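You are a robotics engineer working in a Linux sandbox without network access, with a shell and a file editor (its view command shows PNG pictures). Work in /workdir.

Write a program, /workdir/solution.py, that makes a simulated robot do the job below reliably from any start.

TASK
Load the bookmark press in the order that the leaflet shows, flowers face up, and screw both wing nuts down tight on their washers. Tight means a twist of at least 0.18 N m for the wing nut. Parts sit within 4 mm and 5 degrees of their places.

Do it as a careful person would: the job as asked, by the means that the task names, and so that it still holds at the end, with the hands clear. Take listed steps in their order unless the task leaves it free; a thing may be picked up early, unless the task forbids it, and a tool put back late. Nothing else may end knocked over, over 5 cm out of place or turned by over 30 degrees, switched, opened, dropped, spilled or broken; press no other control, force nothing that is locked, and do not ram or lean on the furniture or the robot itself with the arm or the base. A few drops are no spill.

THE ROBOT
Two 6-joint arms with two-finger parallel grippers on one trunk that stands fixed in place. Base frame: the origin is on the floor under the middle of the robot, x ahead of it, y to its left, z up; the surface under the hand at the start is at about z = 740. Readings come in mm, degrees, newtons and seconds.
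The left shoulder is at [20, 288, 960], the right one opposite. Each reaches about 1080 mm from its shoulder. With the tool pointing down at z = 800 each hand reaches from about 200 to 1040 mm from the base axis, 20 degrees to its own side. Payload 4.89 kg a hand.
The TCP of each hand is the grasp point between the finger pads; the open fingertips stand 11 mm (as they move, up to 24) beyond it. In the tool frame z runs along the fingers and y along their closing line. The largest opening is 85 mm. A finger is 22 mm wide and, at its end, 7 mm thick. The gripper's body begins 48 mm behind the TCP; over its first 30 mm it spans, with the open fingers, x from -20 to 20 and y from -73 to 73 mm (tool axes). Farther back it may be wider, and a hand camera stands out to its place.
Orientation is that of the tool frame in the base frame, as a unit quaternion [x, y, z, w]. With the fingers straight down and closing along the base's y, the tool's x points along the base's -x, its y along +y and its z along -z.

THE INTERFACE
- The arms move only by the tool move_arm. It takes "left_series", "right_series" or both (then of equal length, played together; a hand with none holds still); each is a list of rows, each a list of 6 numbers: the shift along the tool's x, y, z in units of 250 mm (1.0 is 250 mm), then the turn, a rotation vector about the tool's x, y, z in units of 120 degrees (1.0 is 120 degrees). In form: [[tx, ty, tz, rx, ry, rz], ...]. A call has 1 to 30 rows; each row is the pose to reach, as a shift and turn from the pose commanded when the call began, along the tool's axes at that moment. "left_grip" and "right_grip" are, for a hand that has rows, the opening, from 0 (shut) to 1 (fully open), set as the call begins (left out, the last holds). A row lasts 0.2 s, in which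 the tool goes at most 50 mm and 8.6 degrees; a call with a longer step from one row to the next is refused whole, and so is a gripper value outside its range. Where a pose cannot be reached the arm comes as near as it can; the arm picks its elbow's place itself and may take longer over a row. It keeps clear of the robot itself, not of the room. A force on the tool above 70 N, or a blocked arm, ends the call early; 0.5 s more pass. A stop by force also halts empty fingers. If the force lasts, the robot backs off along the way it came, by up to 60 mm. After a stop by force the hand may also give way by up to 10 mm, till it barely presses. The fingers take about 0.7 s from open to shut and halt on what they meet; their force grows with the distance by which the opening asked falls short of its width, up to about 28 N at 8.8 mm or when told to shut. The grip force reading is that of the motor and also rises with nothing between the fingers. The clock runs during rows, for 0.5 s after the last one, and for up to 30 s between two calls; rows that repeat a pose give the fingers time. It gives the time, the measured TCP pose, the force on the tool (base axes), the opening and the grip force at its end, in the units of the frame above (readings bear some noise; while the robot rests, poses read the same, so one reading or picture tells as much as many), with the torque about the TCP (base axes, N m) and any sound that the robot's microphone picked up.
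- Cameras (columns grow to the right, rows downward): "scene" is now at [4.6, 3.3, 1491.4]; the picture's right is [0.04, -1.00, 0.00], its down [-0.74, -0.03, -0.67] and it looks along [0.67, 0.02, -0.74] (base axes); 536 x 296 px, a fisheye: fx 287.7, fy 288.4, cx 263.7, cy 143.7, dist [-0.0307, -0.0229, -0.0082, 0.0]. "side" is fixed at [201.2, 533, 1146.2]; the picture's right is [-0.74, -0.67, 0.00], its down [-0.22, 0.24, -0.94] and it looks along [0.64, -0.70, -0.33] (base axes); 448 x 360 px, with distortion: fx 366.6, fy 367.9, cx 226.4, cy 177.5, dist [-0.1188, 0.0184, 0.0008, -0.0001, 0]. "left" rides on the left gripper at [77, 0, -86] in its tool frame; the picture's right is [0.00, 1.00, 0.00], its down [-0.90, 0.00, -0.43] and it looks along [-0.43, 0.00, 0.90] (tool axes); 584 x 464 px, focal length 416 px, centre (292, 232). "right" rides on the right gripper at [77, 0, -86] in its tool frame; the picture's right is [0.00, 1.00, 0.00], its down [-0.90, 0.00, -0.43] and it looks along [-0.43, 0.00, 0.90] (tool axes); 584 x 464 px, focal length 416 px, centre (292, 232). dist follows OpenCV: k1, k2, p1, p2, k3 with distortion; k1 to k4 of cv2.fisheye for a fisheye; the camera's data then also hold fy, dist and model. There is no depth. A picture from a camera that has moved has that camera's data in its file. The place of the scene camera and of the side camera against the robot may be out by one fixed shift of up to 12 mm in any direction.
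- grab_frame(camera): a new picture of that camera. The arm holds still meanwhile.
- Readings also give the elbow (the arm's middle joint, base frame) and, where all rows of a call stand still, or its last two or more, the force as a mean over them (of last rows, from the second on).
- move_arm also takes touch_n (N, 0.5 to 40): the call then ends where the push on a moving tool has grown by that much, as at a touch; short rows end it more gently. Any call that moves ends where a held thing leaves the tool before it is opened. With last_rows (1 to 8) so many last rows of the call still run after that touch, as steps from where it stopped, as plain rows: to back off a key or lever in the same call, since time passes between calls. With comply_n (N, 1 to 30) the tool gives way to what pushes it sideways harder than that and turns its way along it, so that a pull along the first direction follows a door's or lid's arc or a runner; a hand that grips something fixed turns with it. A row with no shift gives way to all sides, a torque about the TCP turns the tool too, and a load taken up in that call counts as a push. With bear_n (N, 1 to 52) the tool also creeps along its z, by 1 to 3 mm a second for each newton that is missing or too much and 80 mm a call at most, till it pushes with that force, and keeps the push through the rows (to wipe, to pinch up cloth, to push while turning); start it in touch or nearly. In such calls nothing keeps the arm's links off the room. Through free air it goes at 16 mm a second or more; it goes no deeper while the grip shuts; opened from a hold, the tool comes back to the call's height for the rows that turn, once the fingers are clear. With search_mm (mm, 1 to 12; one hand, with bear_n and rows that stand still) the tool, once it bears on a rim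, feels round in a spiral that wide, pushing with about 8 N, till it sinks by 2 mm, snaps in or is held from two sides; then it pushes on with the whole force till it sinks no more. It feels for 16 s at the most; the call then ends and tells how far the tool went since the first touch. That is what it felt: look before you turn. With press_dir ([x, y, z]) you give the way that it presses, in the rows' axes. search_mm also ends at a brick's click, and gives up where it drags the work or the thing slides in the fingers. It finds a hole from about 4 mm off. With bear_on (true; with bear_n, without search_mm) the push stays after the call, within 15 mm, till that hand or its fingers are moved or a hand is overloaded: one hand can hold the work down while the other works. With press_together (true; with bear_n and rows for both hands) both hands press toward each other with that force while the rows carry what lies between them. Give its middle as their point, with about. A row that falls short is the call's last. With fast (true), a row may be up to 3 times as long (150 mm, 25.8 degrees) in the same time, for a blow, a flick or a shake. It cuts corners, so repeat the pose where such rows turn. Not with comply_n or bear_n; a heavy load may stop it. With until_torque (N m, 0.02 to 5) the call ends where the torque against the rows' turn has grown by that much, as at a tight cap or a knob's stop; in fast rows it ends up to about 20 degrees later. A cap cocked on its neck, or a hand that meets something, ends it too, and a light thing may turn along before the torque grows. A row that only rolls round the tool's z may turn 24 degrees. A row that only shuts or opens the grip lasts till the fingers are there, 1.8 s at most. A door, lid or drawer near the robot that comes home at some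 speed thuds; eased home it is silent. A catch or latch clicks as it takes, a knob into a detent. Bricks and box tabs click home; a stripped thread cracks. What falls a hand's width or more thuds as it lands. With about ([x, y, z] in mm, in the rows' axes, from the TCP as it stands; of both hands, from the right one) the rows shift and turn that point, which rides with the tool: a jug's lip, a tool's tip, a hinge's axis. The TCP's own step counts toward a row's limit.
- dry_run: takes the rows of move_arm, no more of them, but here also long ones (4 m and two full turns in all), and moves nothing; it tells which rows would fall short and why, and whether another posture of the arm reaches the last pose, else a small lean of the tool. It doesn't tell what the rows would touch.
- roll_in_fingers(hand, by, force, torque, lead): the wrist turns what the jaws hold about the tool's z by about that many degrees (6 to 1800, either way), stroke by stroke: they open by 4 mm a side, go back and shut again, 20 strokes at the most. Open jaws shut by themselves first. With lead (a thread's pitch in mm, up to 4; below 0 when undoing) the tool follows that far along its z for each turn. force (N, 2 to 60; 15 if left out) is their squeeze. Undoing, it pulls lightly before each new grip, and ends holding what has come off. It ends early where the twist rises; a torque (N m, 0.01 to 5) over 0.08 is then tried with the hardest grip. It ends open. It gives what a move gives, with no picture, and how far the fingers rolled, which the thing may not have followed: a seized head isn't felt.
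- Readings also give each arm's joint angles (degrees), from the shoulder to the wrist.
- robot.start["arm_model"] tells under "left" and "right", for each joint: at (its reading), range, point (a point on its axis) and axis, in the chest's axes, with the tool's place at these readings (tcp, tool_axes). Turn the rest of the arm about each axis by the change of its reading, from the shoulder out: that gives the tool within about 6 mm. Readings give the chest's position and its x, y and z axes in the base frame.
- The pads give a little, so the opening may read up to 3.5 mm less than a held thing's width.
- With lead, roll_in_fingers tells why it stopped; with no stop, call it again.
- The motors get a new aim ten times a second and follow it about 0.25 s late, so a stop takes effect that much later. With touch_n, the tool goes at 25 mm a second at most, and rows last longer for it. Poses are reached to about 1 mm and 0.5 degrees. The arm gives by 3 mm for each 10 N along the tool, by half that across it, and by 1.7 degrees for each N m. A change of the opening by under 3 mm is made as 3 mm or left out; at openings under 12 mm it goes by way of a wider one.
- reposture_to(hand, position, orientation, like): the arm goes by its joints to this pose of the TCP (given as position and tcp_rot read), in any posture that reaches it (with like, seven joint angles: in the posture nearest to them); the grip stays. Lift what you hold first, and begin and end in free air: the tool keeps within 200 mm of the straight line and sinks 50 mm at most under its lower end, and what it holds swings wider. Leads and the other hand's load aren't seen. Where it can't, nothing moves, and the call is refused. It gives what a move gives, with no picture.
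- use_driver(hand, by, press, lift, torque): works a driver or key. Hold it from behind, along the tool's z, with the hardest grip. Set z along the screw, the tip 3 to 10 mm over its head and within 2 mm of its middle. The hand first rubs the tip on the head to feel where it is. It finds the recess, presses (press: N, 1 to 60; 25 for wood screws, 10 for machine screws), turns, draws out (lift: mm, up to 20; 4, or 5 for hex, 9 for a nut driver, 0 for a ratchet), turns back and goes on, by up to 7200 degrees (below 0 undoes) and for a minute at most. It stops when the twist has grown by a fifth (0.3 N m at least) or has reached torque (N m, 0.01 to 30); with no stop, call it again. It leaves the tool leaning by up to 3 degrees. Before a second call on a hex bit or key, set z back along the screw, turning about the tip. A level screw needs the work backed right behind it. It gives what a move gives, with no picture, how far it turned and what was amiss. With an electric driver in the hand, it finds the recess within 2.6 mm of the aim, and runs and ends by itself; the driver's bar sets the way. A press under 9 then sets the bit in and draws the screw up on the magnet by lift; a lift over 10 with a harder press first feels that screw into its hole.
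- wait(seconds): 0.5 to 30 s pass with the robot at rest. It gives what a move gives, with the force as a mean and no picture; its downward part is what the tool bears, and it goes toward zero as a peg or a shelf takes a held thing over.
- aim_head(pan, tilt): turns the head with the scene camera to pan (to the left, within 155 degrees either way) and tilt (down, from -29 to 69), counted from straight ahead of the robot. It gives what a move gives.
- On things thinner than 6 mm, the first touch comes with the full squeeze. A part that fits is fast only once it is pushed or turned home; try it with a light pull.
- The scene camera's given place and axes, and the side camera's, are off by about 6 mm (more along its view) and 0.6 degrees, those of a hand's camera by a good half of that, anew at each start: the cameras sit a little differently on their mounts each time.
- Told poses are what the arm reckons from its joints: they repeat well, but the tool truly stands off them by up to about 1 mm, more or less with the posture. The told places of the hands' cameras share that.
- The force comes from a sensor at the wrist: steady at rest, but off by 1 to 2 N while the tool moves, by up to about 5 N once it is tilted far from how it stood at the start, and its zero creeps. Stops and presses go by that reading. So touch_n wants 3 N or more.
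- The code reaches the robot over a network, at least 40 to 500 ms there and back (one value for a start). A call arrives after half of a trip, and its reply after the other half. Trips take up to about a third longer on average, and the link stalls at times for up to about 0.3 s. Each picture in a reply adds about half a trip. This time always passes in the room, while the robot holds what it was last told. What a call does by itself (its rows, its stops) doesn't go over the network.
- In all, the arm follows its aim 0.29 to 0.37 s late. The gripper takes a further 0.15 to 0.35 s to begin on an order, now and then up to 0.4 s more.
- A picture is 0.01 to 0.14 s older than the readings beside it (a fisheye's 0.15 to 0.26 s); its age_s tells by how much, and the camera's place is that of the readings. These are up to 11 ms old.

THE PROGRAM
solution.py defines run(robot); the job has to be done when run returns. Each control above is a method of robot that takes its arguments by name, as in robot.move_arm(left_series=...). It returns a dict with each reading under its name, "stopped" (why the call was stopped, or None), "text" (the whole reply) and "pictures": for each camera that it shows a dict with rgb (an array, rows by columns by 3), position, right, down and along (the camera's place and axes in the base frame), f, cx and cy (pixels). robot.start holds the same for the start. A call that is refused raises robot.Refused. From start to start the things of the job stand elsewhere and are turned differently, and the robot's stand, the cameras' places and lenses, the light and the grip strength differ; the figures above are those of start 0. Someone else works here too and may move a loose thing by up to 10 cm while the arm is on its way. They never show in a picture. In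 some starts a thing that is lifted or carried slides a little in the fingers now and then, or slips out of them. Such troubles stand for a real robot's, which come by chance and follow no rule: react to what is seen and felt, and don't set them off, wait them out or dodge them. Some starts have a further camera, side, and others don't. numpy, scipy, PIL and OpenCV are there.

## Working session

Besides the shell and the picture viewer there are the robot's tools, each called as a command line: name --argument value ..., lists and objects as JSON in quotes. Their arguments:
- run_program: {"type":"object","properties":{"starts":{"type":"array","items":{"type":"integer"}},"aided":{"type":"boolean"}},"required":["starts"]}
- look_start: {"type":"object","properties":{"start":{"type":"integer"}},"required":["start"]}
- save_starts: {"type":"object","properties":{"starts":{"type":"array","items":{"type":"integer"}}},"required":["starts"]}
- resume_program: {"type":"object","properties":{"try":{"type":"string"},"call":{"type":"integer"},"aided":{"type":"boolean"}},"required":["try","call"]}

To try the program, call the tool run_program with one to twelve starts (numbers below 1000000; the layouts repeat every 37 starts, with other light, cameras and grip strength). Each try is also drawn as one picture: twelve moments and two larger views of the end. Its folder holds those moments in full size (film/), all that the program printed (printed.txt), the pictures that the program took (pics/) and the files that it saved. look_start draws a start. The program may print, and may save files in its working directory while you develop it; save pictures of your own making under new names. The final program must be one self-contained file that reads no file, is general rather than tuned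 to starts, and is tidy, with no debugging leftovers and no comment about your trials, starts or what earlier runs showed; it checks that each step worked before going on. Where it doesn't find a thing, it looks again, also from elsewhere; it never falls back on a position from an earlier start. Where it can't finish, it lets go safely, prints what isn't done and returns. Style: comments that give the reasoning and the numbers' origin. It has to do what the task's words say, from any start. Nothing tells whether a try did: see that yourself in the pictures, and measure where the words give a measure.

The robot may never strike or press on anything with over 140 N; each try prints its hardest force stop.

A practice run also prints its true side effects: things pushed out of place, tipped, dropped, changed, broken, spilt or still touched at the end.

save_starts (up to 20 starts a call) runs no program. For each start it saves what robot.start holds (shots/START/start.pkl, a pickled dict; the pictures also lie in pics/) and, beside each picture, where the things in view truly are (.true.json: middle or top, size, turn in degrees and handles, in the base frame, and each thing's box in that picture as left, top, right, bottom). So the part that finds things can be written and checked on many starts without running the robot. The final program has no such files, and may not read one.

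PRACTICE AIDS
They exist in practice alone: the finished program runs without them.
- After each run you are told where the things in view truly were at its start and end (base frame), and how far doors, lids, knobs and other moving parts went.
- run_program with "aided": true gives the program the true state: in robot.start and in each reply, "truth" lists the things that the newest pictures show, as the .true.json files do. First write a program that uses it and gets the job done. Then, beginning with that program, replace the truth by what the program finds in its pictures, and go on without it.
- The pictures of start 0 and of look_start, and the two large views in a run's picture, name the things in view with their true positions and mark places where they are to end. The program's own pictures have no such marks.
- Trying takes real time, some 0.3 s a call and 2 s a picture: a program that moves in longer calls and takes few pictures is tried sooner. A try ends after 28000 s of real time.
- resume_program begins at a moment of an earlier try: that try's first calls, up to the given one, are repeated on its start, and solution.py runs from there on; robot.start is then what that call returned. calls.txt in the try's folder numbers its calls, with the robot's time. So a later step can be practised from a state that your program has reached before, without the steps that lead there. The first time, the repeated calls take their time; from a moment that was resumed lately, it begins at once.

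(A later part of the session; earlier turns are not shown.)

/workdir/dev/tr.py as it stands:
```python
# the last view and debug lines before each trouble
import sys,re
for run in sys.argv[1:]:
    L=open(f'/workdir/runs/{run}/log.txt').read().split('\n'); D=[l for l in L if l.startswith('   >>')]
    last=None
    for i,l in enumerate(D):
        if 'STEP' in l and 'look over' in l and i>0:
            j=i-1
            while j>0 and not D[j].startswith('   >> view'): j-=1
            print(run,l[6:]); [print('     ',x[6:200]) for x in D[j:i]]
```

run_program --starts '[7,35,1,18,2,22]' --aided true

```text
start 7: the program ran to its end; ended at 1596 s after 801 calls; force stops 0; side effects: none; picture: runs/021_start7/film.png
truly, at the start (base frame, mm): press base middle [864.0, -233.0, 781.0], turned -93.0 degrees; white blotter middle [853.0, 16.0, 751.0], turned -87.0 degrees; cover card middle [938.0, 19.0, 751.0], turned -89.0 degrees; pink blotter middle [669.0, -482.0, 751.0], turned -90.0 degrees; cover card middle [754.0, -481.0, 751.0], turned -88.0 degrees; blue blotter middle [839.0, -479.0, 751.0], turned -88.0 degrees; cover card middle [924.0, -478.0, 751.0], turned -90.0 degrees; green blotter middle [684.0, 9.0, 751.0], turned -89.0 degrees; cover card middle [769.0, 13.0, 751.0], turned -87.0 degrees; top board middle [954.0, -242.0, 747.0], turned -92.0 degrees; thick washer middle [684.0, -266.0, 743.0], turned 173.0 degrees; thick washer middle [764.0, -145.0, 743.0], turned -150.0 degrees; wing nut middle [666.0, -201.0, 749.0], turned 131.0 degrees; wing nut middle [725.0, -345.0, 749.0], turned 41.0 degrees; batten rest middle [816.0, 14.0, 744.0], turned -88.0 degrees; batten rest middle [801.0, -480.0, 744.0], turned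 -89.0 degrees
truly, at the end (base frame, mm): press base middle [709.0, -200.0, 781.0], turned -90.0 degrees; white blotter middle [709.0, -201.0, 758.0], turned -90.0 degrees; cover card middle [708.0, -200.0, 785.0], turned -90.0 degrees; pink blotter middle [709.0, -201.0, 766.0], turned -90.0 degrees; cover card middle [709.0, -201.0, 762.0], turned -90.0 degrees; blue blotter middle [710.0, -200.0, 773.0], turned -90.0 degrees; cover card middle [710.0, -200.0, 777.0], turned -90.0 degrees; green blotter middle [709.0, -200.0, 781.0], turned -90.0 degrees; cover card middle [709.0, -201.0, 770.0], turned -90.0 degrees; top board middle [709.0, -200.0, 794.0], turned -90.0 degrees; thick washer middle [708.0, -273.0, 804.0], turned 172.0 degrees; thick washer middle [764.0, -145.0, 743.0], turned -150.0 degrees; wing nut middle [787.0, -101.0, 749.0], turned 159.0 degrees; wing nut middle [725.0, -345.0, 749.0], turned 41.0 degrees; batten rest middle [801.0, -480.0, 744.0], turned -89.0 degrees; viola seed tin middle [758.0, -700.0, 748.0], turned -82.0 degrees
The leaflet's order: base, white, card, pink, card, blue, card, green, card, board
While trying to bring the press within both hands' reach: the nut has been moved
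While trying to put on layer 2 (card): the stud doesn't show through the hole
While trying to put on a washer: the washer has been moved
While trying to put on a washer: the washer has been moved
While trying to put on a washer: the stud doesn't show where it should
While trying to put on a washer: the washer has been moved
While trying to put on a washer: the washer has been moved
While trying to put on a washer: the washer has been moved
While trying to put on a washer: the washer has been moved
Not done: put on a washer, put on a wing nut, tighten it, put on a wing nut, tighten it
end board {1: [], -1: ['washer']}

start 35: the program ran to its end; ended at 1344 s after 738 calls; force stops 1, the hardest at 82 N; side effects: none; picture: runs/021_start35/film.png
truly, at the start (base frame, mm): press base middle [854.0, -199.0, 781.0], turned -100.0 degrees; white blotter middle [893.0, 55.0, 751.0], turned -89.0 degrees; cover card middle [978.0, 55.0, 751.0], turned -91.0 degrees; pink blotter middle [718.0, -440.0, 751.0], turned -88.0 degrees; cover card middle [803.0, -435.0, 751.0], turned -86.0 degrees; blue blotter middle [888.0, -431.0, 751.0], turned -86.0 degrees; cover card middle [973.0, -426.0, 751.0], turned -88.0 degrees; green blotter middle [723.0, 55.0, 751.0], turned -91.0 degrees; cover card middle [808.0, 55.0, 751.0], turned -89.0 degrees; top board middle [990.0, -185.0, 747.0], turned -94.0 degrees; thick washer middle [924.0, -245.0, 743.0], turned 86.0 degrees; wing nut middle [759.0, -130.0, 749.0], turned -144.0 degrees; wing nut middle [750.0, -187.0, 749.0], turned -144.0 degrees; batten rest middle [855.0, 55.0, 744.0], turned -90.0 degrees
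truly, at the end (base frame, mm): press base middle [753.0, -197.0, 781.0], turned -85.0 degrees; white blotter middle [754.0, -197.0, 758.0], turned -85.0 degrees; cover card middle [754.0, -197.0, 786.0], turned -85.0 degrees; pink blotter middle [754.0, -197.0, 766.0], turned -85.0 degrees; cover card middle [753.0, -197.0, 762.0], turned -85.0 degrees; blue blotter middle [754.0, -196.0, 774.0], turned -85.0 degrees; cover card middle [754.0, -196.0, 778.0], turned -85.0 degrees; green blotter middle [754.0, -196.0, 782.0], turned -85.0 degrees; cover card middle [753.0, -196.0, 770.0], turned -85.0 degrees; top board middle [754.0, -196.0, 795.0], turned -85.0 degrees; thick washer middle [760.0, -269.0, 804.0], turned 45.0 degrees; thick washer middle [746.0, -125.0, 805.0], turned 47.0 degrees; wing nut middle [746.0, -124.0, 821.0], turned -30.0 degrees; wing nut middle [760.0, -270.0, 817.0], turned -28.0 degrees; batten rest middle [850.0, -433.0, 744.0], turned -87.0 degrees; batten rest middle [855.0, 55.0, 744.0], turned -90.0 degrees
truly, parts that move: green mailer left inner wall turns from 90 (shut) to 0 (open) degrees: 0 at the start, 0 to 0 on the way, 0 at the end
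The leaflet's order: base, white, card, pink, card, blue, card, green, card, board
While trying to bring the press within both hands' reach: the nut has been moved
While drawing the hands back: stopped in row 4 (right hand): the force on the tool passed its limit at 82 N (the readings are from after the stop) (hand on the other arm); the commanded pose is now the measured one
The job is done.
end board {1: ['washer', 'nut', 'tight'], -1: ['washer', 'nut', 'tight']}

start 1: the program ran to its end; ended at 1402 s after 768 calls; force stops 0; side effects: none; picture: runs/021_start1/film.png
truly, at the start (base frame, mm): press base middle [801.0, -132.0, 781.0], turned -83.0 degrees; white blotter middle [898.0, 107.0, 751.0], turned -88.0 degrees; cover card middle [983.0, 109.0, 751.0], turned -90.0 degrees; pink blotter middle [694.0, -345.0, 751.0], turned -110.0 degrees; cover card middle [775.0, -372.0, 751.0], turned -108.0 degrees; blue blotter middle [855.0, -400.0, 751.0], turned -108.0 degrees; cover card middle [935.0, -428.0, 751.0], turned -110.0 degrees; green blotter middle [728.0, 103.0, 751.0], turned -90.0 degrees; cover card middle [813.0, 105.0, 751.0], turned -88.0 degrees; top board middle [946.0, -121.0, 747.0], turned -92.0 degrees; thick washer middle [710.0, -214.0, 743.0], turned -152.0 degrees; thick washer middle [732.0, -85.0, 743.0], turned -167.0 degrees; wing nut middle [653.0, 6.0, 749.0], turned 75.0 degrees; wing nut middle [653.0, -50.0, 749.0], turned -109.0 degrees; batten rest middle [819.0, -388.0, 744.0], turned -109.0 degrees; viola seed tin middle [758.0, -600.0, 748.0], turned -82.0 degrees
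truly, at the end (base frame, mm): press base middle [787.0, -129.0, 781.0], turned -89.0 degrees; white blotter middle [787.0, -128.0, 758.0], turned -89.0 degrees; cover card middle [787.0, -129.0, 786.0], turned -89.0 degrees; pink blotter middle [788.0, -128.0, 766.0], turned -89.0 degrees; cover card middle [788.0, -128.0, 762.0], turned -89.0 degrees; blue blotter middle [787.0, -128.0, 774.0], turned -89.0 degrees; cover card middle [787.0, -128.0, 778.0], turned -89.0 degrees; green blotter middle [787.0, -129.0, 782.0], turned -89.0 degrees; cover card middle [787.0, -129.0, 770.0], turned -89.0 degrees; top board middle [787.0, -129.0, 795.0], turned -89.0 degrees; thick washer middle [788.0, -202.0, 804.0], turned -157.0 degrees; thick washer middle [786.0, -56.0, 804.0], turned -165.0 degrees; wing nut middle [786.0, -56.0, 817.0], turned 173.0 degrees; wing nut middle [788.0, -202.0, 817.0], turned 33.0 degrees; batten rest middle [860.0, 106.0, 744.0], turned -89.0 degrees; batten rest middle [819.0, -388.0, 744.0], turned -109.0 degrees
The leaflet's order: base, white, card, pink, card, blue, card, green, card, board
The job is done.
end board {1: ['washer', 'nut', 'tight'], -1: ['washer', 'nut', 'tight']}

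start 18: the program ran to its end; ended at 534 s after 252 calls; force stops 0; side effects: none; picture: runs/021_start18/film.png
truly, at the start (base frame, mm): press base middle [665.0, -60.0, 781.0], turned -88.0 degrees; white blotter middle [847.0, 147.0, 751.0], turned -89.0 degrees; cover card middle [932.0, 147.0, 751.0], turned -91.0 degrees; pink blotter middle [666.0, -268.0, 751.0], turned -95.0 degrees; cover card middle [751.0, -274.0, 751.0], turned -93.0 degrees; blue blotter middle [836.0, -280.0, 751.0], turned -93.0 degrees; cover card middle [921.0, -286.0, 751.0], turned -95.0 degrees; green blotter middle [677.0, 148.0, 751.0], turned -91.0 degrees; cover card middle [762.0, 147.0, 751.0], turned -89.0 degrees; top board middle [892.0, -80.0, 747.0], turned 80.0 degrees; thick washer middle [929.0, 48.0, 743.0], turned -147.0 degrees; thick washer middle [811.0, -140.0, 743.0], turned 161.0 degrees; wing nut middle [758.0, -71.0, 749.0], turned -85.0 degrees; wing nut middle [755.0, -135.0, 749.0], turned 166.0 degrees; batten rest middle [799.0, -277.0, 744.0], turned -94.0 degrees; viola seed tin middle [758.0, -550.0, 748.0], turned -82.0 degrees
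truly, at the end (base frame, mm): press base middle [665.0, -60.0, 781.0], turned -88.0 degrees; white blotter middle [665.0, -60.0, 758.0], turned -88.0 degrees; cover card middle [932.0, 147.0, 751.0], turned -91.0 degrees; pink blotter middle [666.0, -268.0, 751.0], turned -95.0 degrees; cover card middle [751.0, -274.0, 751.0], turned -93.0 degrees; blue blotter middle [836.0, -280.0, 751.0], turned -93.0 degrees; cover card middle [921.0, -286.0, 751.0], turned -95.0 degrees; green blotter middle [677.0, 148.0, 751.0], turned -91.0 degrees; cover card middle [762.0, 147.0, 751.0], turned -89.0 degrees; top board middle [892.0, -80.0, 747.0], turned 80.0 degrees; thick washer middle [929.0, 48.0, 743.0], turned -147.0 degrees; thick washer middle [811.0, -140.0, 743.0], turned 161.0 degrees; wing nut middle [758.0, -71.0, 749.0], turned -85.0 degrees; wing nut middle [755.0, -135.0, 749.0], turned 166.0 degrees; viola seed tin middle [758.0, -550.0, 748.0], turned -82.0 degrees; green mailer left inner wall middle [748.0, -669.0, 741.0], turned to 0.0 degrees (shut 90.0, open 0.0)
truly, parts that move: green mailer left inner wall turns from 90 (shut) to 0 (open) degrees: 0 at the start, 0 to 0 on the way, 0 at the end
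The leaflet's order: base, white, card, pink, card, blue, card, green, card, board
While trying to put on layer 2 (card): the press doesn't show where it was, with the white on top
While trying to put on layer 2 (card): the press doesn't show where it was, with the white on top
While trying to put on layer 2 (card): the press doesn't show where it was, with the white on top
While trying to put on layer 2 (card): the press doesn't show where it was, with the white on top
While trying to put on layer 2 (card): the press doesn't show where it was, with the white on top
While trying to put on layer 2 (card): the press doesn't show where it was, with the white on top
While trying to put on layer 2 (card): the press doesn't show where it was, with the white on top
Not done: put on card, put on pink, put on card, put on blue, put on card, put on green, put on card, put on board, put on a washer, put on a wing nut, tighten it, put on a washer, put on a wing nut, tighten it
end white {1: [], -1: []}

start 2: the program ran to its end; ended at 462 s after 193 calls; force stops 0; side effects: none; picture: runs/021_start2/film.png
truly, at the start (base frame, mm): press base middle [822.0, -124.0, 781.0], turned -86.0 degrees; white blotter middle [853.0, 92.0, 751.0], turned -93.0 degrees; cover card middle [937.0, 86.0, 751.0], turned -95.0 degrees; pink blotter middle [684.0, -393.0, 751.0], turned -93.0 degrees; cover card middle [769.0, -396.0, 751.0], turned -91.0 degrees; blue blotter middle [854.0, -399.0, 751.0], turned -91.0 degrees; cover card middle [939.0, -402.0, 751.0], turned -93.0 degrees; green blotter middle [683.0, 103.0, 751.0], turned -95.0 degrees; cover card middle [768.0, 97.0, 751.0], turned -93.0 degrees; top board middle [951.0, -151.0, 747.0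], turned -81.0 degrees; thick washer middle [711.0, -245.0, 743.0], turned -86.0 degrees; thick washer middle [734.0, -60.0, 743.0], turned -5.0 degrees; wing nut middle [747.0, -116.0, 749.0], turned 113.0 degrees; wing nut middle [666.0, -158.0, 749.0], turned -94.0 degrees; batten rest middle [817.0, -398.0, 744.0], turned -92.0 degrees; viola seed tin middle [758.0, -600.0, 748.0], turned -82.0 degrees
truly, at the end (base frame, mm): press base middle [780.0, -115.0, 781.0], turned -100.0 degrees; white blotter middle [853.0, 92.0, 751.0], turned -93.0 degrees; cover card middle [937.0, 86.0, 751.0], turned -95.0 degrees; pink blotter middle [684.0, -393.0, 751.0], turned -93.0 degrees; cover card middle [769.0, -396.0, 751.0], turned -91.0 degrees; blue blotter middle [854.0, -399.0, 751.0], turned -91.0 degrees; cover card middle [939.0, -402.0, 751.0], turned -93.0 degrees; green blotter middle [683.0, 103.0, 751.0], turned -95.0 degrees; cover card middle [768.0, 97.0, 751.0], turned -93.0 degrees; top board middle [951.0, -151.0, 747.0], turned -81.0 degrees; thick washer middle [711.0, -245.0, 743.0], turned -86.0 degrees; thick washer middle [734.0, -60.0, 743.0], turned -5.0 degrees; wing nut middle [696.0, -76.0, 749.0], turned 107.0 degrees; wing nut middle [666.0, -158.0, 749.0], turned -94.0 degrees; viola seed tin middle [758.0, -600.0, 748.0], turned -82.0 degrees; batten rest middle [817.0, -398.0, 744.0], turned -92.0 degrees
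truly, parts that move: green mailer left inner wall turns from 90 (shut) to 0 (open) degrees: 0 at the start, 0 to 0 on the way, 0 at the end
The leaflet's order: base, white, card, pink, card, blue, card, green, card, board
While trying to bring the press within both hands' reach: the nut has been moved
While trying to put on layer 1 (white): the press doesn't show where it was, with the base on top
While trying to put on layer 1 (white): the press doesn't show where it was, with the base on top
While trying to put on layer 1 (white): the press doesn't show where it was, with the base on top
While trying to put on layer 1 (white): the press doesn't show where it was, with the base on top
While trying to put on layer 1 (white): the press doesn't show where it was, with the base on top
While trying to put on layer 1 (white): the press doesn't show where it was, with the base on top
Not done: put on white, put on card, put on pink, put on card, put on blue, put on card, put on green, put on card, put on board, put on a washer, put on a wing nut, tighten it, put on a washer, put on a wing nut, tighten it
end base {1: [], -1: []}

start 22: the program ran to its end; ended at 1846 s after 929 calls; force stops 0; side effects: none; picture: runs/021_start22/film.png
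truly, at the start (base frame, mm): press base middle [849.0, -142.0, 781.0], turned -81.0 degrees; white blotter middle [835.0, 68.0, 751.0], turned -89.0 degrees; cover card middle [920.0, 68.0, 751.0], turned -91.0 degrees; pink blotter middle [721.0, -420.0, 751.0], turned -89.0 degrees; cover card middle [806.0, -416.0, 751.0], turned -87.0 degrees; blue blotter middle [891.0, -413.0, 751.0], turned -87.0 degrees; cover card middle [976.0, -409.0, 751.0], turned -89.0 degrees; green blotter middle [665.0, 67.0, 751.0], turned -91.0 degrees; cover card middle [750.0, 67.0, 751.0], turned -89.0 degrees; top board middle [960.0, -128.0, 747.0], turned -101.0 degrees; thick washer middle [699.0, -140.0, 743.0], turned -102.0 degrees; thick washer middle [714.0, -69.0, 743.0], turned 58.0 degrees; wing nut middle [706.0, -289.0, 749.0], turned -152.0 degrees; wing nut middle [772.0, -201.0, 749.0], turned -72.0 degrees; viola seed tin middle [758.0, -600.0, 748.0], turned -82.0 degrees; green mailer left inner wall middle [748.0, -719.0, 741.0], turned to 0.0 degrees (shut 90.0, open 0.0)
truly, at the end (base frame, mm): press base middle [753.0, -152.0, 781.0], turned -100.0 degrees; white blotter middle [754.0, -152.0, 758.0], turned -100.0 degrees; cover card middle [753.0, -151.0, 786.0], turned -100.0 degrees; pink blotter middle [753.0, -152.0, 766.0], turned -100.0 degrees; cover card middle [753.0, -151.0, 762.0], turned -100.0 degrees; blue blotter middle [753.0, -151.0, 774.0], turned -100.0 degrees; cover card middle [753.0, -152.0, 778.0], turned -100.0 degrees; green blotter middle [753.0, -152.0, 782.0], turned -100.0 degrees; cover card middle [753.0, -151.0, 770.0], turned -100.0 degrees; top board middle [753.0, -152.0, 795.0], turned -100.0 degrees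; thick washer middle [741.0, -223.0, 805.0], turned 142.0 degrees; thick washer middle [766.0, -79.0, 805.0], turned 34.0 degrees; wing nut middle [766.0, -80.0, 817.0], turned 4.0 degrees; wing nut middle [740.0, -224.0, 817.0], turned -147.0 degrees; batten rest middle [797.0, 67.0, 744.0], turned -90.0 degrees; batten rest middle [853.0, -414.0, 744.0], turned -88.0 degrees
truly, parts that move: green mailer left inner wall turns from 90 (shut) to 0 (open) degrees: 0 at the start, 0 to 0 on the way, 0 at the end
The leaflet's order: base, white, card, pink, card, blue, card, green, card, board
While trying to put on layer 7 (green): the green isn't where it was
While trying to put on layer 9 (board): the board isn't where it was
While trying to tighten a wing nut: the nut has jammed above its washer
While trying to tighten a wing nut: row 1 steps farther than a row can; nothing moved
While trying to tighten a wing nut: row 1 steps farther than a row can; nothing moved
While trying to tighten a wing nut: row 1 steps farther than a row can; nothing moved
While trying to tighten a wing nut: row 1 steps farther than a row can; nothing moved
While trying to tighten a wing nut: row 1 steps farther than a row can; nothing moved
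While trying to tighten a wing nut: row 1 steps farther than a row can; nothing moved
Not done: tighten it
end board {1: ['washer', 'nut', 'tight'], -1: ['washer', 'nut']}
```

```bash
cd /workdir; python dev/tr.py 021_start7 021_start35 021_start18 021_start2 021_start22 | cut -c1-220
```

```text
021_start7 STEP 81 look over the table
      view 25
      refit nut 1.5 [0. 0. 0. 0. 0. 0.] [1. 1. 1.] [0. 0. 0.]
      refit nut 3 [0. 0. 0. 0. 0. 0.] [1. 1. 1.] [0. 0. 0.]
021_start7 STEP 187 look over the table
      view 46
      refit card 1.5 [-0.1   0.15 -0.59  0.    0.09  0.01] [0.68 0.66 0.   0.   1.   0.  ] [1.   1.   0.65]
      stud [-1.4 -0.6] [-1.34 -0.62] [0.86 0.85] 0.99
021_start7 STEP 522 look over the table
      view 111
      refit washer 1.5 [-0.64  0.39  0.    0.    0.    0.  ] [1.] [0.23]
      refit washer 3 [-0.67  0.58  0.    0.    0.    0.  ] [1.] [0.23]
021_start7 STEP 566 look over the table
      view 130
      refit washer 1.5 [-0.91  0.01  0.    0.    0.    0.  ] [1.] [0.27]
      refit washer 3 [-0.95  0.13  0.    0.    0.    0.  ] [1.] [0.27]
021_start7 STEP 588 look over the table
      view 139
      refit board 1.5 [0. 0. 0. 0. 0. 0.] [0.98 0.98] [0. 0.]
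      refit board 7 [-4.83 -3.91  0.48  0.    0.    0.44] [1. 1.] [0.95 0.95]
      top board (0.48425059300882367, ('board', True))
      stud [0.2 6. ] [0.32 6.14] [0.32 0.35] 0.7
021_start7 STEP 630 look over the table
      view 158
      refit washer 1.5 [-0.67  0.26  0.    0.    0.    0.  ] [1.] [0.23]
      refit washer 3 [-0.64  0.36  0.    0.    0.    0.  ] [1.] [0.23]
021_start7 STEP 674 look over the table
      view 177
      refit washer 1.5 [-0.62  0.11  0.    0.    0.    0.  ] [1.] [0.27]
      refit washer 3 [-0.61  0.11  0.    0.    0.    0.  ] [1.] [0.27]
021_start7 STEP 718 look over the table
      view 196
      refit washer 1.5 [-0.63  0.1   0.    0.    0.    0.  ] [1.] [0.27]
      refit washer 3 [-0.65  0.16  0.    0.    0.    0.  ] [1.] [0.25]
021_start7 STEP 762 look over the table
      view 215
      refit washer 1.5 [-0.35  0.16  0.    0.    0.    0.  ] [1.] [0.23]
      refit washer 3 [-0.38  0.1   0.    0.    0.    0.  ] [1.] [0.23]
021_start35 STEP 57 look over the table
      view 22
      refit nut 1.5 [1.31 0.56 0.   0.   0.   0.  ] [1. 1. 1.] [0.21 0.25 0.3 ]
      refit nut 3 [0.55 0.07 0.   0.   0.   0.  ] [1. 1. 1.] [0.25 0.04 0.25]
021_start18 STEP 95 look over the table
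      view 27
      refit white 1.5 [ 0.42  0.32 -8.43  0.    0.    0.03] [1. 1.] [1. 1.]
      top white (-8.430547675435264, ('white', True))
021_start18 STEP 133 look over the table
      view 44
      refit white 1.5 [ 0.69  0.02 -8.41  0.    0.    0.  ] [1. 1.] [1. 1.]
      top white (-8.41283237198968, ('white', True))
021_start18 STEP 153 look over the table
      view 53
      refit white 1.5 [-0.52 -0.01 -8.4   0.    0.   -0.04] [1. 1.] [1. 1.]
      top white (-8.396658500357717, ('white', True))
021_start18 STEP 173 look over the table
      view 62
      refit white 1.5 [-0.74  0.4  -8.33  0.    0.   -0.06] [1. 1.] [1. 1.]
      top white (-8.332312233751168, ('white', True))
021_start18 STEP 193 look over the table
      view 71
      refit white 1.5 [-0.48  0.1  -8.46  0.    0.   -0.03] [1. 1.] [1. 1.]
      top white (-8.458510061975971, ('white', True))
021_start18 STEP 213 look over the table
      view 80
      refit white 1.5 [-0.68  0.37 -8.37  0.    0.   -0.02] [1. 1.] [1. 1.]
      top white (-8.371478987285855, ('white', True))
021_start18 STEP 233 look over the table
      view 89
      refit white 1.5 [-0.68 -0.02 -8.44  0.    0.   -0.02] [1. 1.] [1. 1.]
      top white (-8.436612513487944, ('white', True))
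021_start2 STEP 57 look over the table
      view 22
      refit nut 1.5 [0.41 1.59 0.   0.   0.   0.  ] [1. 1. 1.] [0.12 0.17 0.1 ]
      refit nut 3 [-1.8 -1.2  0.   0.   0.   0. ] [1. 1. 1.] [0.08 0.12 0.1 ]
021_start2 STEP 92 look over the table
      view 33
      refit base 1.5 [-0.19 -0.69 -8.53  0.    0.    0.16] [1. 1.] [1.   0.98]
      top base (-8.52577691391673, ('base', False))
021_start2 STEP 112 look over the table
      view 42
      refit base 1.5 [-0.35 -1.03 -8.21  0.    0.    0.16] [1. 1.] [1.   0.98]
      top base (-8.209888050202608, ('base', False))
021_start2 STEP 132 look over the table
      view 51
      refit base 1.5 [-0.27 -0.63 -8.17  0.    0.    0.15] [1. 1.] [1. 1.]
      top base (-8.170443417294905, ('base', False))
021_start2 STEP 152 look over the table
      view 60
      refit base 1.5 [-0.2   0.1  -8.42  0.    0.    0.21] [1. 1.] [1. 1.]
      top base (-8.421687878628404, ('base', False))
021_start2 STEP 172 look over the table
      view 69
      refit base 1.5 [-0.47 -0.31 -8.2   0.    0.    0.06] [1. 1.] [1. 1.]
      top base (-8.202152278259291, ('base', False))
021_start2 STEP 192 look over the table
      view 78
      refit base 1.5 [-0.84  0.16 -8.2   0.    0.    0.11] [1. 1.] [1. 1.]
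      top base (-8.195083606284925, ('base', False))
021_start22 STEP 278 look over the table
      view 58
021_start22 STEP 360 look over the table
      view 80
021_start22 STEP 786 look over the table
      view 115
      seated 3.0
021_start22 STEP 811 look over the table
      view 123
      stock [ 753.64 -151.58  740.2     0.      0.   -100.17] board []
      STEP 808 tighten a wing nut
      REFUSED row 1 steps farther than a row can; nothing moved
021_start22 STEP 831 look over the table
      view 131
      stock [ 753.76 -151.37  740.2     0.      0.   -100.2 ] board [('nut', 825, -49)]
      STEP 828 tighten a wing nut
      REFUSED row 1 steps farther than a row can; nothing moved
021_start22 STEP 851 look over the table
      view 139
      stock [ 753.66 -151.68  740.2     0.      0.   -100.25] board []
      STEP 848 tighten a wing nut
      REFUSED row 1 steps farther than a row can; nothing moved
021_start22 STEP 871 look over the table
      view 147
      stock [ 753.69 -151.68  740.2     0.      0.   -100.24] board []
      STEP 868 tighten a wing nut
      REFUSED row 1 steps farther than a row can; nothing moved
021_start22 STEP 891 look over the table
      view 155
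      stock [ 753.71 -151.48  740.2     0.      0.   -100.17] board []
      STEP 888 tighten a wing nut
      REFUSED row 1 steps farther than a row can; nothing moved
021_start22 STEP 911 look over the table
      view 163
      stock [ 754.3  -150.6   740.2     0.      0.   -100.13] board [('nut', 795, -47)]
      STEP 908 tighten a wing nut
      REFUSED row 1 steps farther than a row can; nothing moved
```

```bash
cd /workdir; grep -n "STEP" runs/021_start35/log.txt | tail -8; grep ">> \(stroke\|twist\|seated\|wings\|STEP\)" runs/021_start35/log.txt | tail -36 | cut -c1-400; tail -30 runs/021_start35/log.txt | cut -c1-260
```

```text
989:   >> STEP 419 put on a washer
1058:   >> STEP 448 put on a washer
1085:   >> STEP 460 put on a washer
1144:   >> STEP 484 put on a wing nut
1212:   >> STEP 513 tighten a wing nut
1366:   >> STEP 579 put on a wing nut
1437:   >> STEP 609 tighten a wing nut
1693:   >> STEP 732 None
   >> STEP 277 put on layer 6 (card)
   >> STEP 298 put on layer 7 (green)
   >> STEP 324 put on layer 8 (card)
   >> STEP 333 put on layer 8 (card)
   >> STEP 358 put on layer 9 (board)
   >> STEP 379 put on layer 9 (board)
   >> STEP 387 put on layer 9 (board)
   >> STEP 419 put on a washer
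   >> STEP 448 put on a washer
   >> STEP 460 put on a washer
   >> STEP 484 put on a wing nut
   >> STEP 513 tighten a wing nut
   >> wings (75, 0.6540731)
   >> stroke 0 False 15.6 [ 755.3  -219.4   832.7   -73.99   -0.09    0.07] [-1.6 -0.6  5.3] [-0.01 -0.09  0.03]
   >> stroke 1 False 15.6 [ 755.3  -218.8   832.1   -73.9    -0.07   -0.09] [-0.9  1.1  0.4] [-0.1  -0.11 -0.01]
   >> stroke 2 False 15.6 [ 755.2  -219.1   833.    -73.99   -0.07   -0.09] [-1.   0.   0.1] [-0.02 -0.15  0.01]
   >> stroke 3 False 15.6 [ 755.1  -218.5   833.8   -73.74   -0.16   -0.02] [-0.4  2.5  0. ] [-0.03 -0.18 -0.03]
   >> stroke 4 False 15.6 [ 755.6  -219.4   833.5   -73.74   -0.02    0.16] [-0.4  0.8  0. ] [-0.1  -0.12 -0.03]
   >> stroke 5 False 15.6 [ 755.5  -219.3   833.5   -73.99   -0.07   -0.09] [-0.3  0.4  0. ] [-0.06 -0.06 -0.03]
   >> stroke 6 False 15.6 [ 755.3  -218.7   833.8   -73.99   -0.07   -0.09] [-1.  -0.7  0. ] [-0.04 -0.15 -0.02]
   >> stroke 7 False 15.6 [ 755.9  -218.7   833.7   -73.74   -0.16   -0.02] [-1.8  1.7  0.1] [-0.03 -0.08  0.02]
   >> stroke 8 False 15.6 [ 755.1  -218.8   833.3   -74.06   -0.07   -0.09] [-0.5  0.3  0. ] [-0.03 -0.12 -0.01]
   >> stroke 9 False 15.6 [ 755.7  -218.6   833.6   -73.74   -0.16   -0.02] [-0.4  0.5  0. ] [-0.04 -0.11 -0.01]
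   >> stroke 10 False 15.6 [ 755.5  -219.4   833.5   -74.06    0.02   -0.16] [-1.1 -0.3 -0.2] [-0.05 -0.16 -0.01]
   >> stroke 11 False 15.6 [ 755.1  -219.1   833.6   -73.58    0.07    0.09] [-1.1  0.  -0.4] [-0.04 -0.2   0.04]
   >> stroke 12 True 15.6 [ 755.3  -219.2   833.6   -60.57   -0.2     0.12] [-1.4  0.8  0.1] [-0.07 -0.06 -0.03]
   >> twist [[-62.0, 0.23], [-63.0, 0.34], [-65.0, 0.45]]
   >> seated 0.0
   >> STEP 579 put on a wing nut
   >> STEP 609 tighten a wing nut
   >> wings (66, 0.5537984)
   >> stroke 0 False 15.6 [ 757.2   -72.9   833.5  -125.33   -0.1    -0.05] [-2.8 -0.6  5.8] [ 0.25 -0.11 -0.01]
   >> stroke 1 True 15.3 [ 757.4   -72.7   831.7  -102.59   -0.16    0.02] [-1.1 -1.7 -0.7] [ 0.29 -0.17 -0.09]
   >> twist [[-105.0, 0.05], [-107.0, 0.06], [-110.0, 0.02], [-112.0, 0.04], [-115.0, 0.03], [-117.0, 0.06], [-120.0, 0.04], [-122.0, 0.07], [-125.0, 0.06], [-127.0, 0.03], [-130.0, 0.04], [-132.0, 0.04], [-135.0, 0.05], [-137.0, 0.08], [-140.0, 0.05], [-142.0, 0.08], [-145.0, 0.03], [-147.0, 0.0], [-150.0, 0.05], [-152.0, 0.05], [-155.0, 0.05], [-157.0, 0.07], [-160.0, 0.05], [-162.0, 0.07], [-16
   >> seated -3.0
   >> STEP 732 None
   t=1320.8 p=[ 708.9 -148.5  835.8  147.1    2.2   17.6] F=[3.5, 29.3, 9.4] T=[0.22, -0.19, 0.13] gap=16.0 
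#726 roll<twist<tighten move_arm {'left_series': '2 rows to [0.0, 0.0, 0.0, 0.0, -0.0, 2.5]'}
   t=1322.0 p=[ 709.  -149.2  836.3  146.9    1.9   17.6] F=[5.4, 30.0, 8.7] T=[0.29, -0.03, 0.31] gap=16.0 
   >> twist [[-105.0, 0.05], [-107.0, 0.06], [-110.0, 0.02], [-112.0, 0.04], [-115.0, 0.03], [-117.0, 0.06], [-120.0, 0.04], [-122.0, 0.07], [-125.0, 0.06], [-127.0, 0.03], [-130.0, 0.04], [-132.0, 0.04], [-135.0, 0.05], [-137.0, 0.08], [-140.0, 0.05], [-142.0
#727 grip<tighten move_arm {'left_series': '6 rows to [0.0, 0.0, 0.0, 0.0, 0.0, 0.0]', 'left_grip': 0.54}
   t=1324.5 p=[ 709.6 -155.5  833.7  148.5    1.7   15.8] F=[5.7, 16.7, 1.8] T=[-0.86, -0.11, 1.0] gap=47.6 
#728 tighten grab_frame {'camera': 'left'}
   >> view 112
   >> seated -3.0
#729 grip<let_go<tighten move_arm {'left_series': '6 rows to [0.0, 0.0, 0.0, 0.0, 0.0, 0.0]', 'left_grip': 0.72}
   t=1327.0 p=[ 708.  -155.6  834.2  148.5    1.3   15.8] F=[7.5, 12.2, 2.5] T=[-0.55, 0.18, 1.22] gap=62.6 
#730 let_go<tighten move_arm {'left_series': '5 rows to [-8.6, -9.8, -35.1, 0.0, 0.0, 0.0]'}
   t=1328.7 p=[ 700.  -157.7  869.2  146.1    2.1   17.3] F=[-0.7, -3.0, -1.3] T=[0.46, -0.14, -0.02] gap=61.5 
#731 grip<let_go<tighten move_arm {'right_series': '6 rows to [0.0, 0.0, 0.0, 0.0, 0.0, 0.0]', 'right_grip': 0.81}
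   t=1331.0 p=[ 755.9 -224.   789.3   89.3    0.2   24.9] F=[-0.7, -1.4, 1.5] T=[0.07, -0.16, -0.01] gap=68.3 
#732 let_go<tighten move_arm {'right_series': '8 rows to [-34.2, -0.0, -73.3, 0.0, 0.0, 0.0]'}
   t=1333.3 p=[ 753.6 -222.9  856.9   88.8   -1.6   25.9] F=[0.1, -3.7, -37.7] T=[0.68, 0.76, 0.01] gap=68.3 
   >> STEP 732 None
#733 grip<let_go move_arm {'left_series': '6 rows to [0.0, 0.0, 0.0, 0.0, 0.0, 0.0]', 'left_grip': 0.89}
   t=1336.1 p=[ 712.3 -170.8  908.   147.7    8.2   10.9] F=[-1.9, -2.4, 3.4] T=[0.17, -0.41, -0.05] gap=75.5 NOTE ['stops so far: 1', 'stopped in row 6 (left hand): the arm was blocked (hand on the other arm); the commanded pose is now the measured one']
#734 let_go move_arm {'left_series': '5 rows to [-0.7, 8.7, 36.0, 0.0, 0.0, 0.0]'}
   t=1337.8 p=[ 714.8 -171.5  888.8  147.6   10.1    9.3] F=[0.3, 0.4, 32.7] T=[-1.34, -1.4, -0.22] gap=75.5 NOTE ['stops so far: 1']
#735 grip<let_go move_arm {'right_series': '6 rows to [0.0, 0.0, 0.0, 0.0, 0.0, 0.0]', 'right_grip': 0.97}
   t=1340.1 p=[ 755.  -221.1  848.1   89.8   -0.4   26.2] F=[2.5, -2.5, -33.3] T=[0.28, -0.62, 0.28] gap=80.9 NOTE ['stops so far: 1']
#736 let_go move_arm {'right_series': '4 rows to [-10.1, 0.2, -20.6, 0.0, 0.0, 0.0]'}
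   t=1341.6 p=[ 754.6 -221.1  862.9   90.5   -0.4   26.1] F=[5.0, -4.9, -52.6] T=[0.4, -1.0, 0.69] gap=79.6 NOTE ['stops so far: 1']
#737 travel<park move_arm {'left_series': '22 rows to [-355.6, -271.4, -93.7, -9.5, 15.7, 146.7]'}
   t=1342.5 p=[ 713.7 -174.   902.1  146.4   10.4    6.7] F=[-4.1, 0.3, 52.4] T=[-2.36, -1.04, -0.75] gap=77.9 NOTE ['left hand out of reach, approached as far as the arm can: row 1 (row 1: joint 6 at its end (1 is at the shoulder); short by 21.0 mm and 7.0 de
#738 travel<park move_arm {'right_series': '18 rows to [170.7, 217.8, -258.0, 20.8, 20.3, 88.8]'}
   t=1344.0 p=[ 749.3 -231.7  872.2   90.7    0.    23.8] F=[-1.2, -3.7, -3.0] T=[0.27, -0.26, 0.13] gap=82.3 NOTE ['stops so far: 2, the hardest at 82 N', 'stopped in row 4 (right hand): the force on the tool passed its limit at 82 N (the readings are from af
```

```bash
cd /workdir; sed -n '1437,1600p' runs/021_start35/log.txt | cut -c1-330 | awk 'NR<32 || NR>88'
```

```text
   >> STEP 609 tighten a wing nut
#610 travel<park<use move_arm {'right_series': '17 rows to [-465.9, -63.8, -157.6, -0.1, -0.0, -109.8]'}
   t=1161.0 p=[ 540.6 -490.6 1017.6    0.2   -0.3   -0. ] F=[-0.7, 0.1, -0.2] T=[0.01, -0.12, -0.01] gap=46.9 
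#611 travel<look_at_press<tighten move_arm {'left_series': '15 rows to [-215.5, -381.2, 149.2, 0.0, 0.0, 90.5]', 'left_grip': 1.0}
   t=1164.7 p=[ 755.6 -151.1  871.1  -90.5   -0.2   -0.1] F=[-1.1, -1.4, 0.1] T=[0.2, -0.16, -0.03] gap=85.3 
#612 look_at_press<tighten grab_frame {'camera': 'left'}
   >> view 111
   >> refit board 1.5 [-1.1   0.37  1.65  0.    0.   -0.  ] [0.98 0.98] [1. 1.]
   >> top board (1.647277375171484, ('board', True))
   >> hub [0.5 1. ] [0.45 0.18 4.56] [0.8] 0.96
   >> on stud [-1.1  -1.04 -0.96] 1.0
   >> wings (66, 0.5537984)
#613 travel<tighten move_arm {'left_series': '22 rows to [78.1, 0.8, -8.1, -0.0, -0.1, -156.5]', 'left_grip': 0.54}
   t=1170.0 p=[757.  -73.6 879.7  65.8   0.1   0.1] F=[-1.3, -1.9, -0.4] T=[0.25, -0.17, -0.05] gap=46.2 
#614 travel<hold_press<tighten move_arm {'right_series': '19 rows to [-216.1, 265.5, 157.9, -19.4, -19.7, -87.9]', 'right_grip': 0.94}
   t=1174.6 p=[ 755.9 -224.4  859.9   89.6    0.3   25.1] F=[-0.8, -0.8, 1.2] T=[0.04, -0.13, -0.02] gap=80.9 
#615 feel<hold_press<tighten move_arm {'right_series': '16 rows to [29.5, 0.1, 63.1, -0.0, 0.0, 0.0]', 'touch_n': 3.5}
   t=1178.5 p=[ 756.1 -224.2  789.6   89.6    0.3   25.1] F=[-0.6, -0.3, 1.3] T=[-0.05, -0.13, 0.0] gap=80.2 
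#616 grip<hold_press<tighten move_arm {'right_series': '6 rows to [0.0, 0.0, 0.0, 0.0, 0.0, 0.0]', 'right_grip': 0.0}
   t=1185.2 p=[ 756.1 -224.2  789.6   89.6    0.3   25. ] F=[-0.7, -0.5, -1.2] T=[-0.04, -0.15, 0.0] gap=54.7 
#617 feel<tighten move_arm {'left_series': '14 rows to [-0.1, 0.1, 45.2, -0.0, 0.0, -0.1]', 'touch_n': 3.5}
   t=1188.7 p=[757.2 -73.2 834.4  65.8   0.1   0.1] F=[-1.0, -1.9, -0.3] T=[0.27, -0.15, -0.01] gap=46.2 
#618 grip<tighten move_arm {'left_series': '6 rows to [-0.0, 0.1, 0.1, -0.0, 0.0, -0.1]', 'left_grip': 0.0}
   t=1190.5 p=[757.2 -73.1 834.4  65.9   0.1  -0.1] F=[-2.0, -1.3, 1.2] T=[0.3, -0.16, -0.06] gap=15.6 
#619 roll<tighten move_arm {'left_series': '17 rows to [0.0, 0.0, 0.0, -0.0, 0.0, 191.3]', 'until_torque': 0.1, 'bear_n': 4}
   t=1195.4 p=[ 757.2  -72.9  833.5 -125.3   -0.1   -0.1] F=[-2.8, -0.6, 5.8] T=[0.25, -0.11, -0.01] gap=15.3 
   >> stroke 0 False 15.6 [ 757.2   -72.9   833.5  -125.33   -0.1    -0.05] [-2.8 -0.6  5.8] [ 0.25 -0.11 -0.01]
#620 grip<tighten move_arm {'left_series': '6 rows to [0.0, 0.0, 0.0, 0.0, 0.0, 0.0]', 'left_grip': 0.54}
   t=1198.4 p=[ 757.2  -72.9  833.4 -125.3   -0.1   -0.1] F=[-1.2, -1.3, -0.2] T=[0.18, -0.17, -0.05] gap=46.2 
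#621 roll<tighten move_arm {'left_series': '9 rows to [0.0, 0.0, 0.0, -0.0, -0.0, -180.0]'}
   t=1200.9 p=[757.7 -73.3 830.7  54.9  -0.2   0.2] F=[-0.8, -1.1, 0.3] T=[0.17, -0.11, -0.04] gap=46.2 
#650 roll<twist<tighten move_arm {'left_series': '2 rows to [0.0, 0.0, 0.0, -0.0, -0.0, 2.5]'}
   t=1238.1 p=[ 757.4  -72.7  831.5 -169.7   -0.1    0.1] F=[-1.3, -1.6, -1.2] T=[0.2, -0.12, 0.01] gap=15.3 
#651 roll<twist<tighten move_arm {'left_series': '2 rows to [0.0, 0.0, 0.0, -0.0, 0.0, 2.5]'}
   t=1239.2 p=[ 757.4  -72.7  831.5 -172.2   -0.1    0.1] F=[-1.4, -1.5, -0.2] T=[0.2, -0.18, -0.01] gap=15.3 
#652 roll<twist<tighten move_arm {'left_series': '2 rows to [0.0, 0.0, 0.0, -0.0, 0.0, 2.5]'}
   t=1240.3 p=[ 757.4  -72.7  831.5 -174.8   -0.1    0.1] F=[-1.4, -1.8, -0.5] T=[0.26, -0.19, 0.06] gap=15.3 
#653 roll<twist<tighten move_arm {'left_series': '2 rows to [0.0, 0.0, 0.0, -0.0, 0.0, 2.5]'}
   t=1241.4 p=[ 757.5  -72.7  831.5 -177.3   -0.1    0.1] F=[-1.4, -1.3, -0.8] T=[0.17, -0.19, 0.04] gap=15.3 
#654 roll<twist<tighten move_arm {'left_series': '2 rows to [0.0, 0.0, 0.0, -0.0, -0.0, 2.5]'}
   t=1242.5 p=[ 757.5  -72.7  831.5 -179.4   -0.1    0.1] F=[-0.9, -1.8, -0.4] T=[0.24, -0.13, 0.03] gap=15.3 
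#655 roll<twist<tighten move_arm {'left_series': '2 rows to [0.0, 0.0, 0.0, -0.0, 0.0, 2.5]'}
   t=1243.6 p=[757.5 -72.8 831.5 178.1  -0.1   0.1] F=[-1.2, -1.8, -0.6] T=[0.25, -0.15, 0.06] gap=15.3 
#656 roll<twist<tighten move_arm {'left_series': '2 rows to [0.0, 0.0, 0.0, -0.0, 0.0, 2.5]'}
   t=1244.9 p=[757.5 -72.8 831.5 175.4  -0.1   0.1] F=[-0.7, -1.9, -0.2] T=[0.27, -0.08, 0.04] gap=15.3 
#657 roll<twist<tighten move_arm {'left_series': '2 rows to [0.0, 0.0, 0.0, 0.0, -0.0, 2.5]'}
   t=1246.0 p=[757.5 -72.8 831.5 172.7  -0.1   0.1] F=[-1.7, -2.0, -0.5] T=[0.24, -0.21, 0.05] gap=15.3 
#658 roll<twist<tighten move_arm {'left_series': '2 rows to [0.0, 0.0, 0.0, 0.0, 0.0, 2.5]'}
   t=1247.1 p=[757.5 -72.8 831.5 170.1  -0.1   0. ] F=[-0.6, -1.8, -1.0] T=[0.24, -0.11, 0.0] gap=15.3 
#659 roll<twist<tighten move_arm {'left_series': '2 rows to [0.0, 0.0, 0.0, 0.0, 0.0, 2.5]'}
   t=1248.2 p=[757.5 -72.8 831.5 168.1  -0.1   0. ] F=[-1.4, -2.3, -0.3] T=[0.33, -0.2, 0.04] gap=15.3 
#660 roll<twist<tighten move_arm {'left_series': '2 rows to [0.0, 0.0, 0.0, 0.0, -0.0, 2.5]'}
   t=1249.2 p=[757.5 -72.8 831.5 165.5  -0.1   0. ] F=[-1.5, -2.3, 0.1] T=[0.34, -0.22, 0.04] gap=15.3 
#661 roll<twist<tighten move_arm {'left_series': '2 rows to [0.0, 0.0, 0.0, -0.0, -0.0, 2.5]'}
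   t=1250.4 p=[757.5 -72.8 831.5 162.8  -0.1   0. ] F=[-1.5, -2.3, 0.1] T=[0.31, -0.23, 0.05] gap=15.3 
#662 roll<twist<tighten move_arm {'left_series': '2 rows to [0.0, 0.0, 0.0, 0.0, 0.0, 2.5]'}
   t=1251.5 p=[757.5 -72.8 831.5 160.5  -0.1   0. ] F=[-1.4, -1.9, 0.0] T=[0.27, -0.2, 0.03] gap=15.3 
#663 roll<twist<tighten move_arm {'left_series': '2 rows to [0.0, 0.0, 0.0, -0.0, -0.0, 2.5]'}
   t=1252.5 p=[757.3 -73.1 831.5 158.4  -0.1   0. ] F=[-0.7, -0.1, -0.2] T=[0.35, -0.27, 0.07] gap=15.3 
#664 roll<twist<tighten move_arm {'left_series': '2 rows to [0.0, 0.0, 0.0, 0.0, -0.0, 2.5]'}
   t=1253.4 p=[757.3 -73.1 831.5 158.4  -0.1   0. ] F=[-0.7, -0.2, -0.4] T=[0.38, -0.25, 0.06] gap=15.3 NOTE ['left hand out of reach, approached as far as the arm can: row 1 (row 1: joint 6 at its end (1 is at the shoulder); short by 1.0 mm and 3.0 degrees)']
#665 roll<twist<tighten move_arm {'left_series': '2 rows to [0.0, 0.0, 0.0, -0.0, 0.0, 2.5]'}
   t=1254.5 p=[756.6 -73.8 831.8 158.3   0.1   0.3] F=[0.0, 2.5, -0.8] T=[0.21, -0.2, 0.03] gap=15.3 
#666 roll<twist<tighten move_arm {'left_series': '2 rows to [0.0, 0.0, 0.0, 0.0, 0.0, 2.5]'}
   t=1255.6 p=[756.  -74.4 831.6 158.1   0.2   0.7] F=[0.9, 3.7, -0.2] T=[0.22, -0.1, 0.07] gap=15.3 
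#667 roll<twist<tighten move_arm {'left_series': '2 rows to [0.0, 0.0, 0.0, -0.0, -0.0, 2.5]'}
   t=1256.7 p=[755.7 -75.3 831.8 158.1   0.3   0.9] F=[1.5, 6.3, 0.0] T=[0.19, -0.09, 0.08] gap=15.3 
#668 roll<twist<tighten move_arm {'left_series': '2 rows to [0.0, 0.0, 0.0, 0.0, -0.0, 2.5]'}
   t=1257.8 p=[755.5 -76.2 832.2 157.7   0.3   1.1] F=[1.3, 8.7, 0.7] T=[0.22, -0.18, 0.06] gap=15.3 
#669 roll<twist<tighten move_arm {'left_series': '2 rows to [0.0, 0.0, 0.0, -0.0, -0.0, 2.5]'}
   t=1258.9 p=[754.4 -76.6 832.6 157.6   0.4   1.2] F=[1.6, 9.3, 0.8] T=[0.29, -0.15, 0.01] gap=15.3 
#670 roll<twist<tighten move_arm {'left_series': '2 rows to [0.0, 0.0, 0.0, -0.0, 0.0, 2.5]'}
   t=1260.0 p=[754.2 -78.2 833.2 157.3   0.6   1.9] F=[2.3, 11.1, 1.6] T=[0.27, -0.09, 0.04] gap=15.3 
#671 roll<twist<tighten move_arm {'left_series': '2 rows to [0.0, 0.0, 0.0, 0.0, 0.0, 2.5]'}
   t=1261.1 p=[753.7 -78.4 833.4 157.3   0.6   1.9] F=[3.1, 12.9, 2.1] T=[0.3, -0.09, 0.04] gap=15.3 
#672 roll<twist<tighten move_arm {'left_series': '2 rows to [0.0, 0.0, 0.0, 0.0, 0.0, 2.5]'}
   t=1262.2 p=[753.6 -79.7 833.6 157.2   0.7   2.2] F=[2.5, 15.6, 2.9] T=[0.22, -0.17, 0.05] gap=15.6 
#673 roll<twist<tighten move_arm {'left_series': '2 rows to [0.0, 0.0, 0.0, -0.0, -0.0, 2.5]'}
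   t=1263.3 p=[752.7 -80.3 834.1 157.    0.9   2.6] F=[3.4, 17.2, 3.0] T=[0.2, -0.17, 0.07] gap=15.6 
#674 roll<twist<tighten move_arm {'left_series': '2 rows to [0.0, 0.0, 0.0, 0.0, -0.0, 2.5]'}
   t=1264.4 p=[752.2 -81.4 834.7 156.9   1.1   3.1] F=[3.4, 19.1, 4.7] T=[0.25, -0.13, 0.04] gap=15.6 
#675 roll<twist<tighten move_arm {'left_series': '2 rows to [0.0, 0.0, 0.0, -0.0, 0.0, 2.5]'}
   t=1265.5 p=[752.1 -81.9 834.8 156.9   1.1   3.1] F=[3.2, 20.7, 5.1] T=[0.29, -0.14, 0.04] gap=15.6 
#676 roll<twist<tighten move_arm {'left_series': '2 rows to [0.0, 0.0, 0.0, -0.0, 0.0, 2.5]'}
   t=1266.5 p=[751.7 -82.9 835.4 156.7   1.2   3.5] F=[3.7, 21.8, 5.8] T=[0.26, -0.06, 0.05] gap=15.6 
#677 roll<twist<tighten move_arm {'left_series': '2 rows to [0.0, 0.0, 0.0, -0.0, 0.0, 2.5]'}
   t=1267.7 p=[751.2 -83.8 835.3 156.2   1.3   3.7] F=[3.8, 23.4, 6.5] T=[0.38, -0.14, 0.07] gap=15.6 
#678 roll<twist<tighten move_arm {'left_series': '2 rows to [0.0, 0.0, 0.0, -0.0, 0.0, 2.5]'}
   t=1268.8 p=[750.  -84.8 836.4 156.1   1.5   4.3] F=[3.8, 24.5, 7.4] T=[0.38, -0.11, 0.05] gap=15.6 
#679 roll<twist<tighten move_arm {'left_series': '2 rows to [0.0, 0.0, 0.0, 0.0, -0.0, 2.5]'}
   t=1269.8 p=[749.4 -85.5 836.4 156.1   1.5   4.4] F=[3.9, 25.5, 7.3] T=[0.45, -0.16, 0.06] gap=15.6 
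#680 roll<twist<tighten move_arm {'left_series': '2 rows to [0.0, 0.0, 0.0, 0.0, 0.0, 2.5]'}
   t=1270.9 p=[748.2 -86.8 835.8 156.1   1.5   4.7] F=[4.1, 27.0, 7.9] T=[0.46, -0.08, 0.04] gap=15.6 
#681 roll<twist<tighten move_arm {'left_series': '2 rows to [0.0, 0.0, 0.0, -0.0, 0.0, 2.5]'}
   t=1272.0 p=[747.7 -88.6 836.  155.7   1.8   4.9] F=[5.1, 26.1, 7.5] T=[0.32, -0.05, -0.01] gap=15.6 
#682 roll<twist<tighten move_arm {'left_series': '2 rows to [0.0, 0.0, 0.0, 0.0, -0.0, 2.5]'}
   t=1273.1 p=[747.  -90.9 836.5 155.6   1.8   5.1] F=[4.8, 26.0, 7.4] T=[0.5, -0.07, 0.05] gap=15.6 
#683 roll<twist<tighten move_arm {'left_series': '2 rows to [0.0, 0.0, 0.0, -0.0, -0.0, 2.5]'}
   t=1274.2 p=[746.3 -92.5 836.4 155.3   1.9   5.4] F=[5.3, 25.3, 7.1] T=[0.32, -0.12, 0.01] gap=15.6 
#684 roll<twist<tighten move_arm {'left_series': '2 rows to [0.0, 0.0, 0.0, -0.0, -0.0, 2.5]'}
   t=1275.3 p=[745.4 -94.4 835.9 154.9   2.    5.7] F=[4.6, 24.2, 7.2] T=[0.35, -0.17, 0.01] gap=15.6 
#685 roll<twist<tighten move_arm {'left_series': '2 rows to [0.0, 0.0, 0.0, -0.0, 0.0, 2.5]'}
   t=1276.4 p=[744.2 -95.8 835.3 154.8   2.1   5.8] F=[4.8, 21.8, 6.2] T=[0.39, -0.09, -0.02] gap=15.6 
#686 roll<twist<tighten move_arm {'left_series': '2 rows to [0.0, 0.0, 0.0, -0.0, 0.0, 2.5]'}
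   t=1277.8 p=[743.3 -97.3 835.1 154.4   1.8   6. ] F=[5.1, 20.3, 5.8] T=[0.37, -0.15, 0.02] gap=15.6 
#687 roll<twist<tighten move_arm {'left_series': '2 rows to [0.0, 0.0, 0.0, -0.0, 0.0, 2.5]'}
   t=1278.8 p=[742.6 -98.7 835.  154.3   1.9   6.3] F=[4.5, 23.0, 7.1] T=[0.43, -0.11, -0.01] gap=15.6 
```

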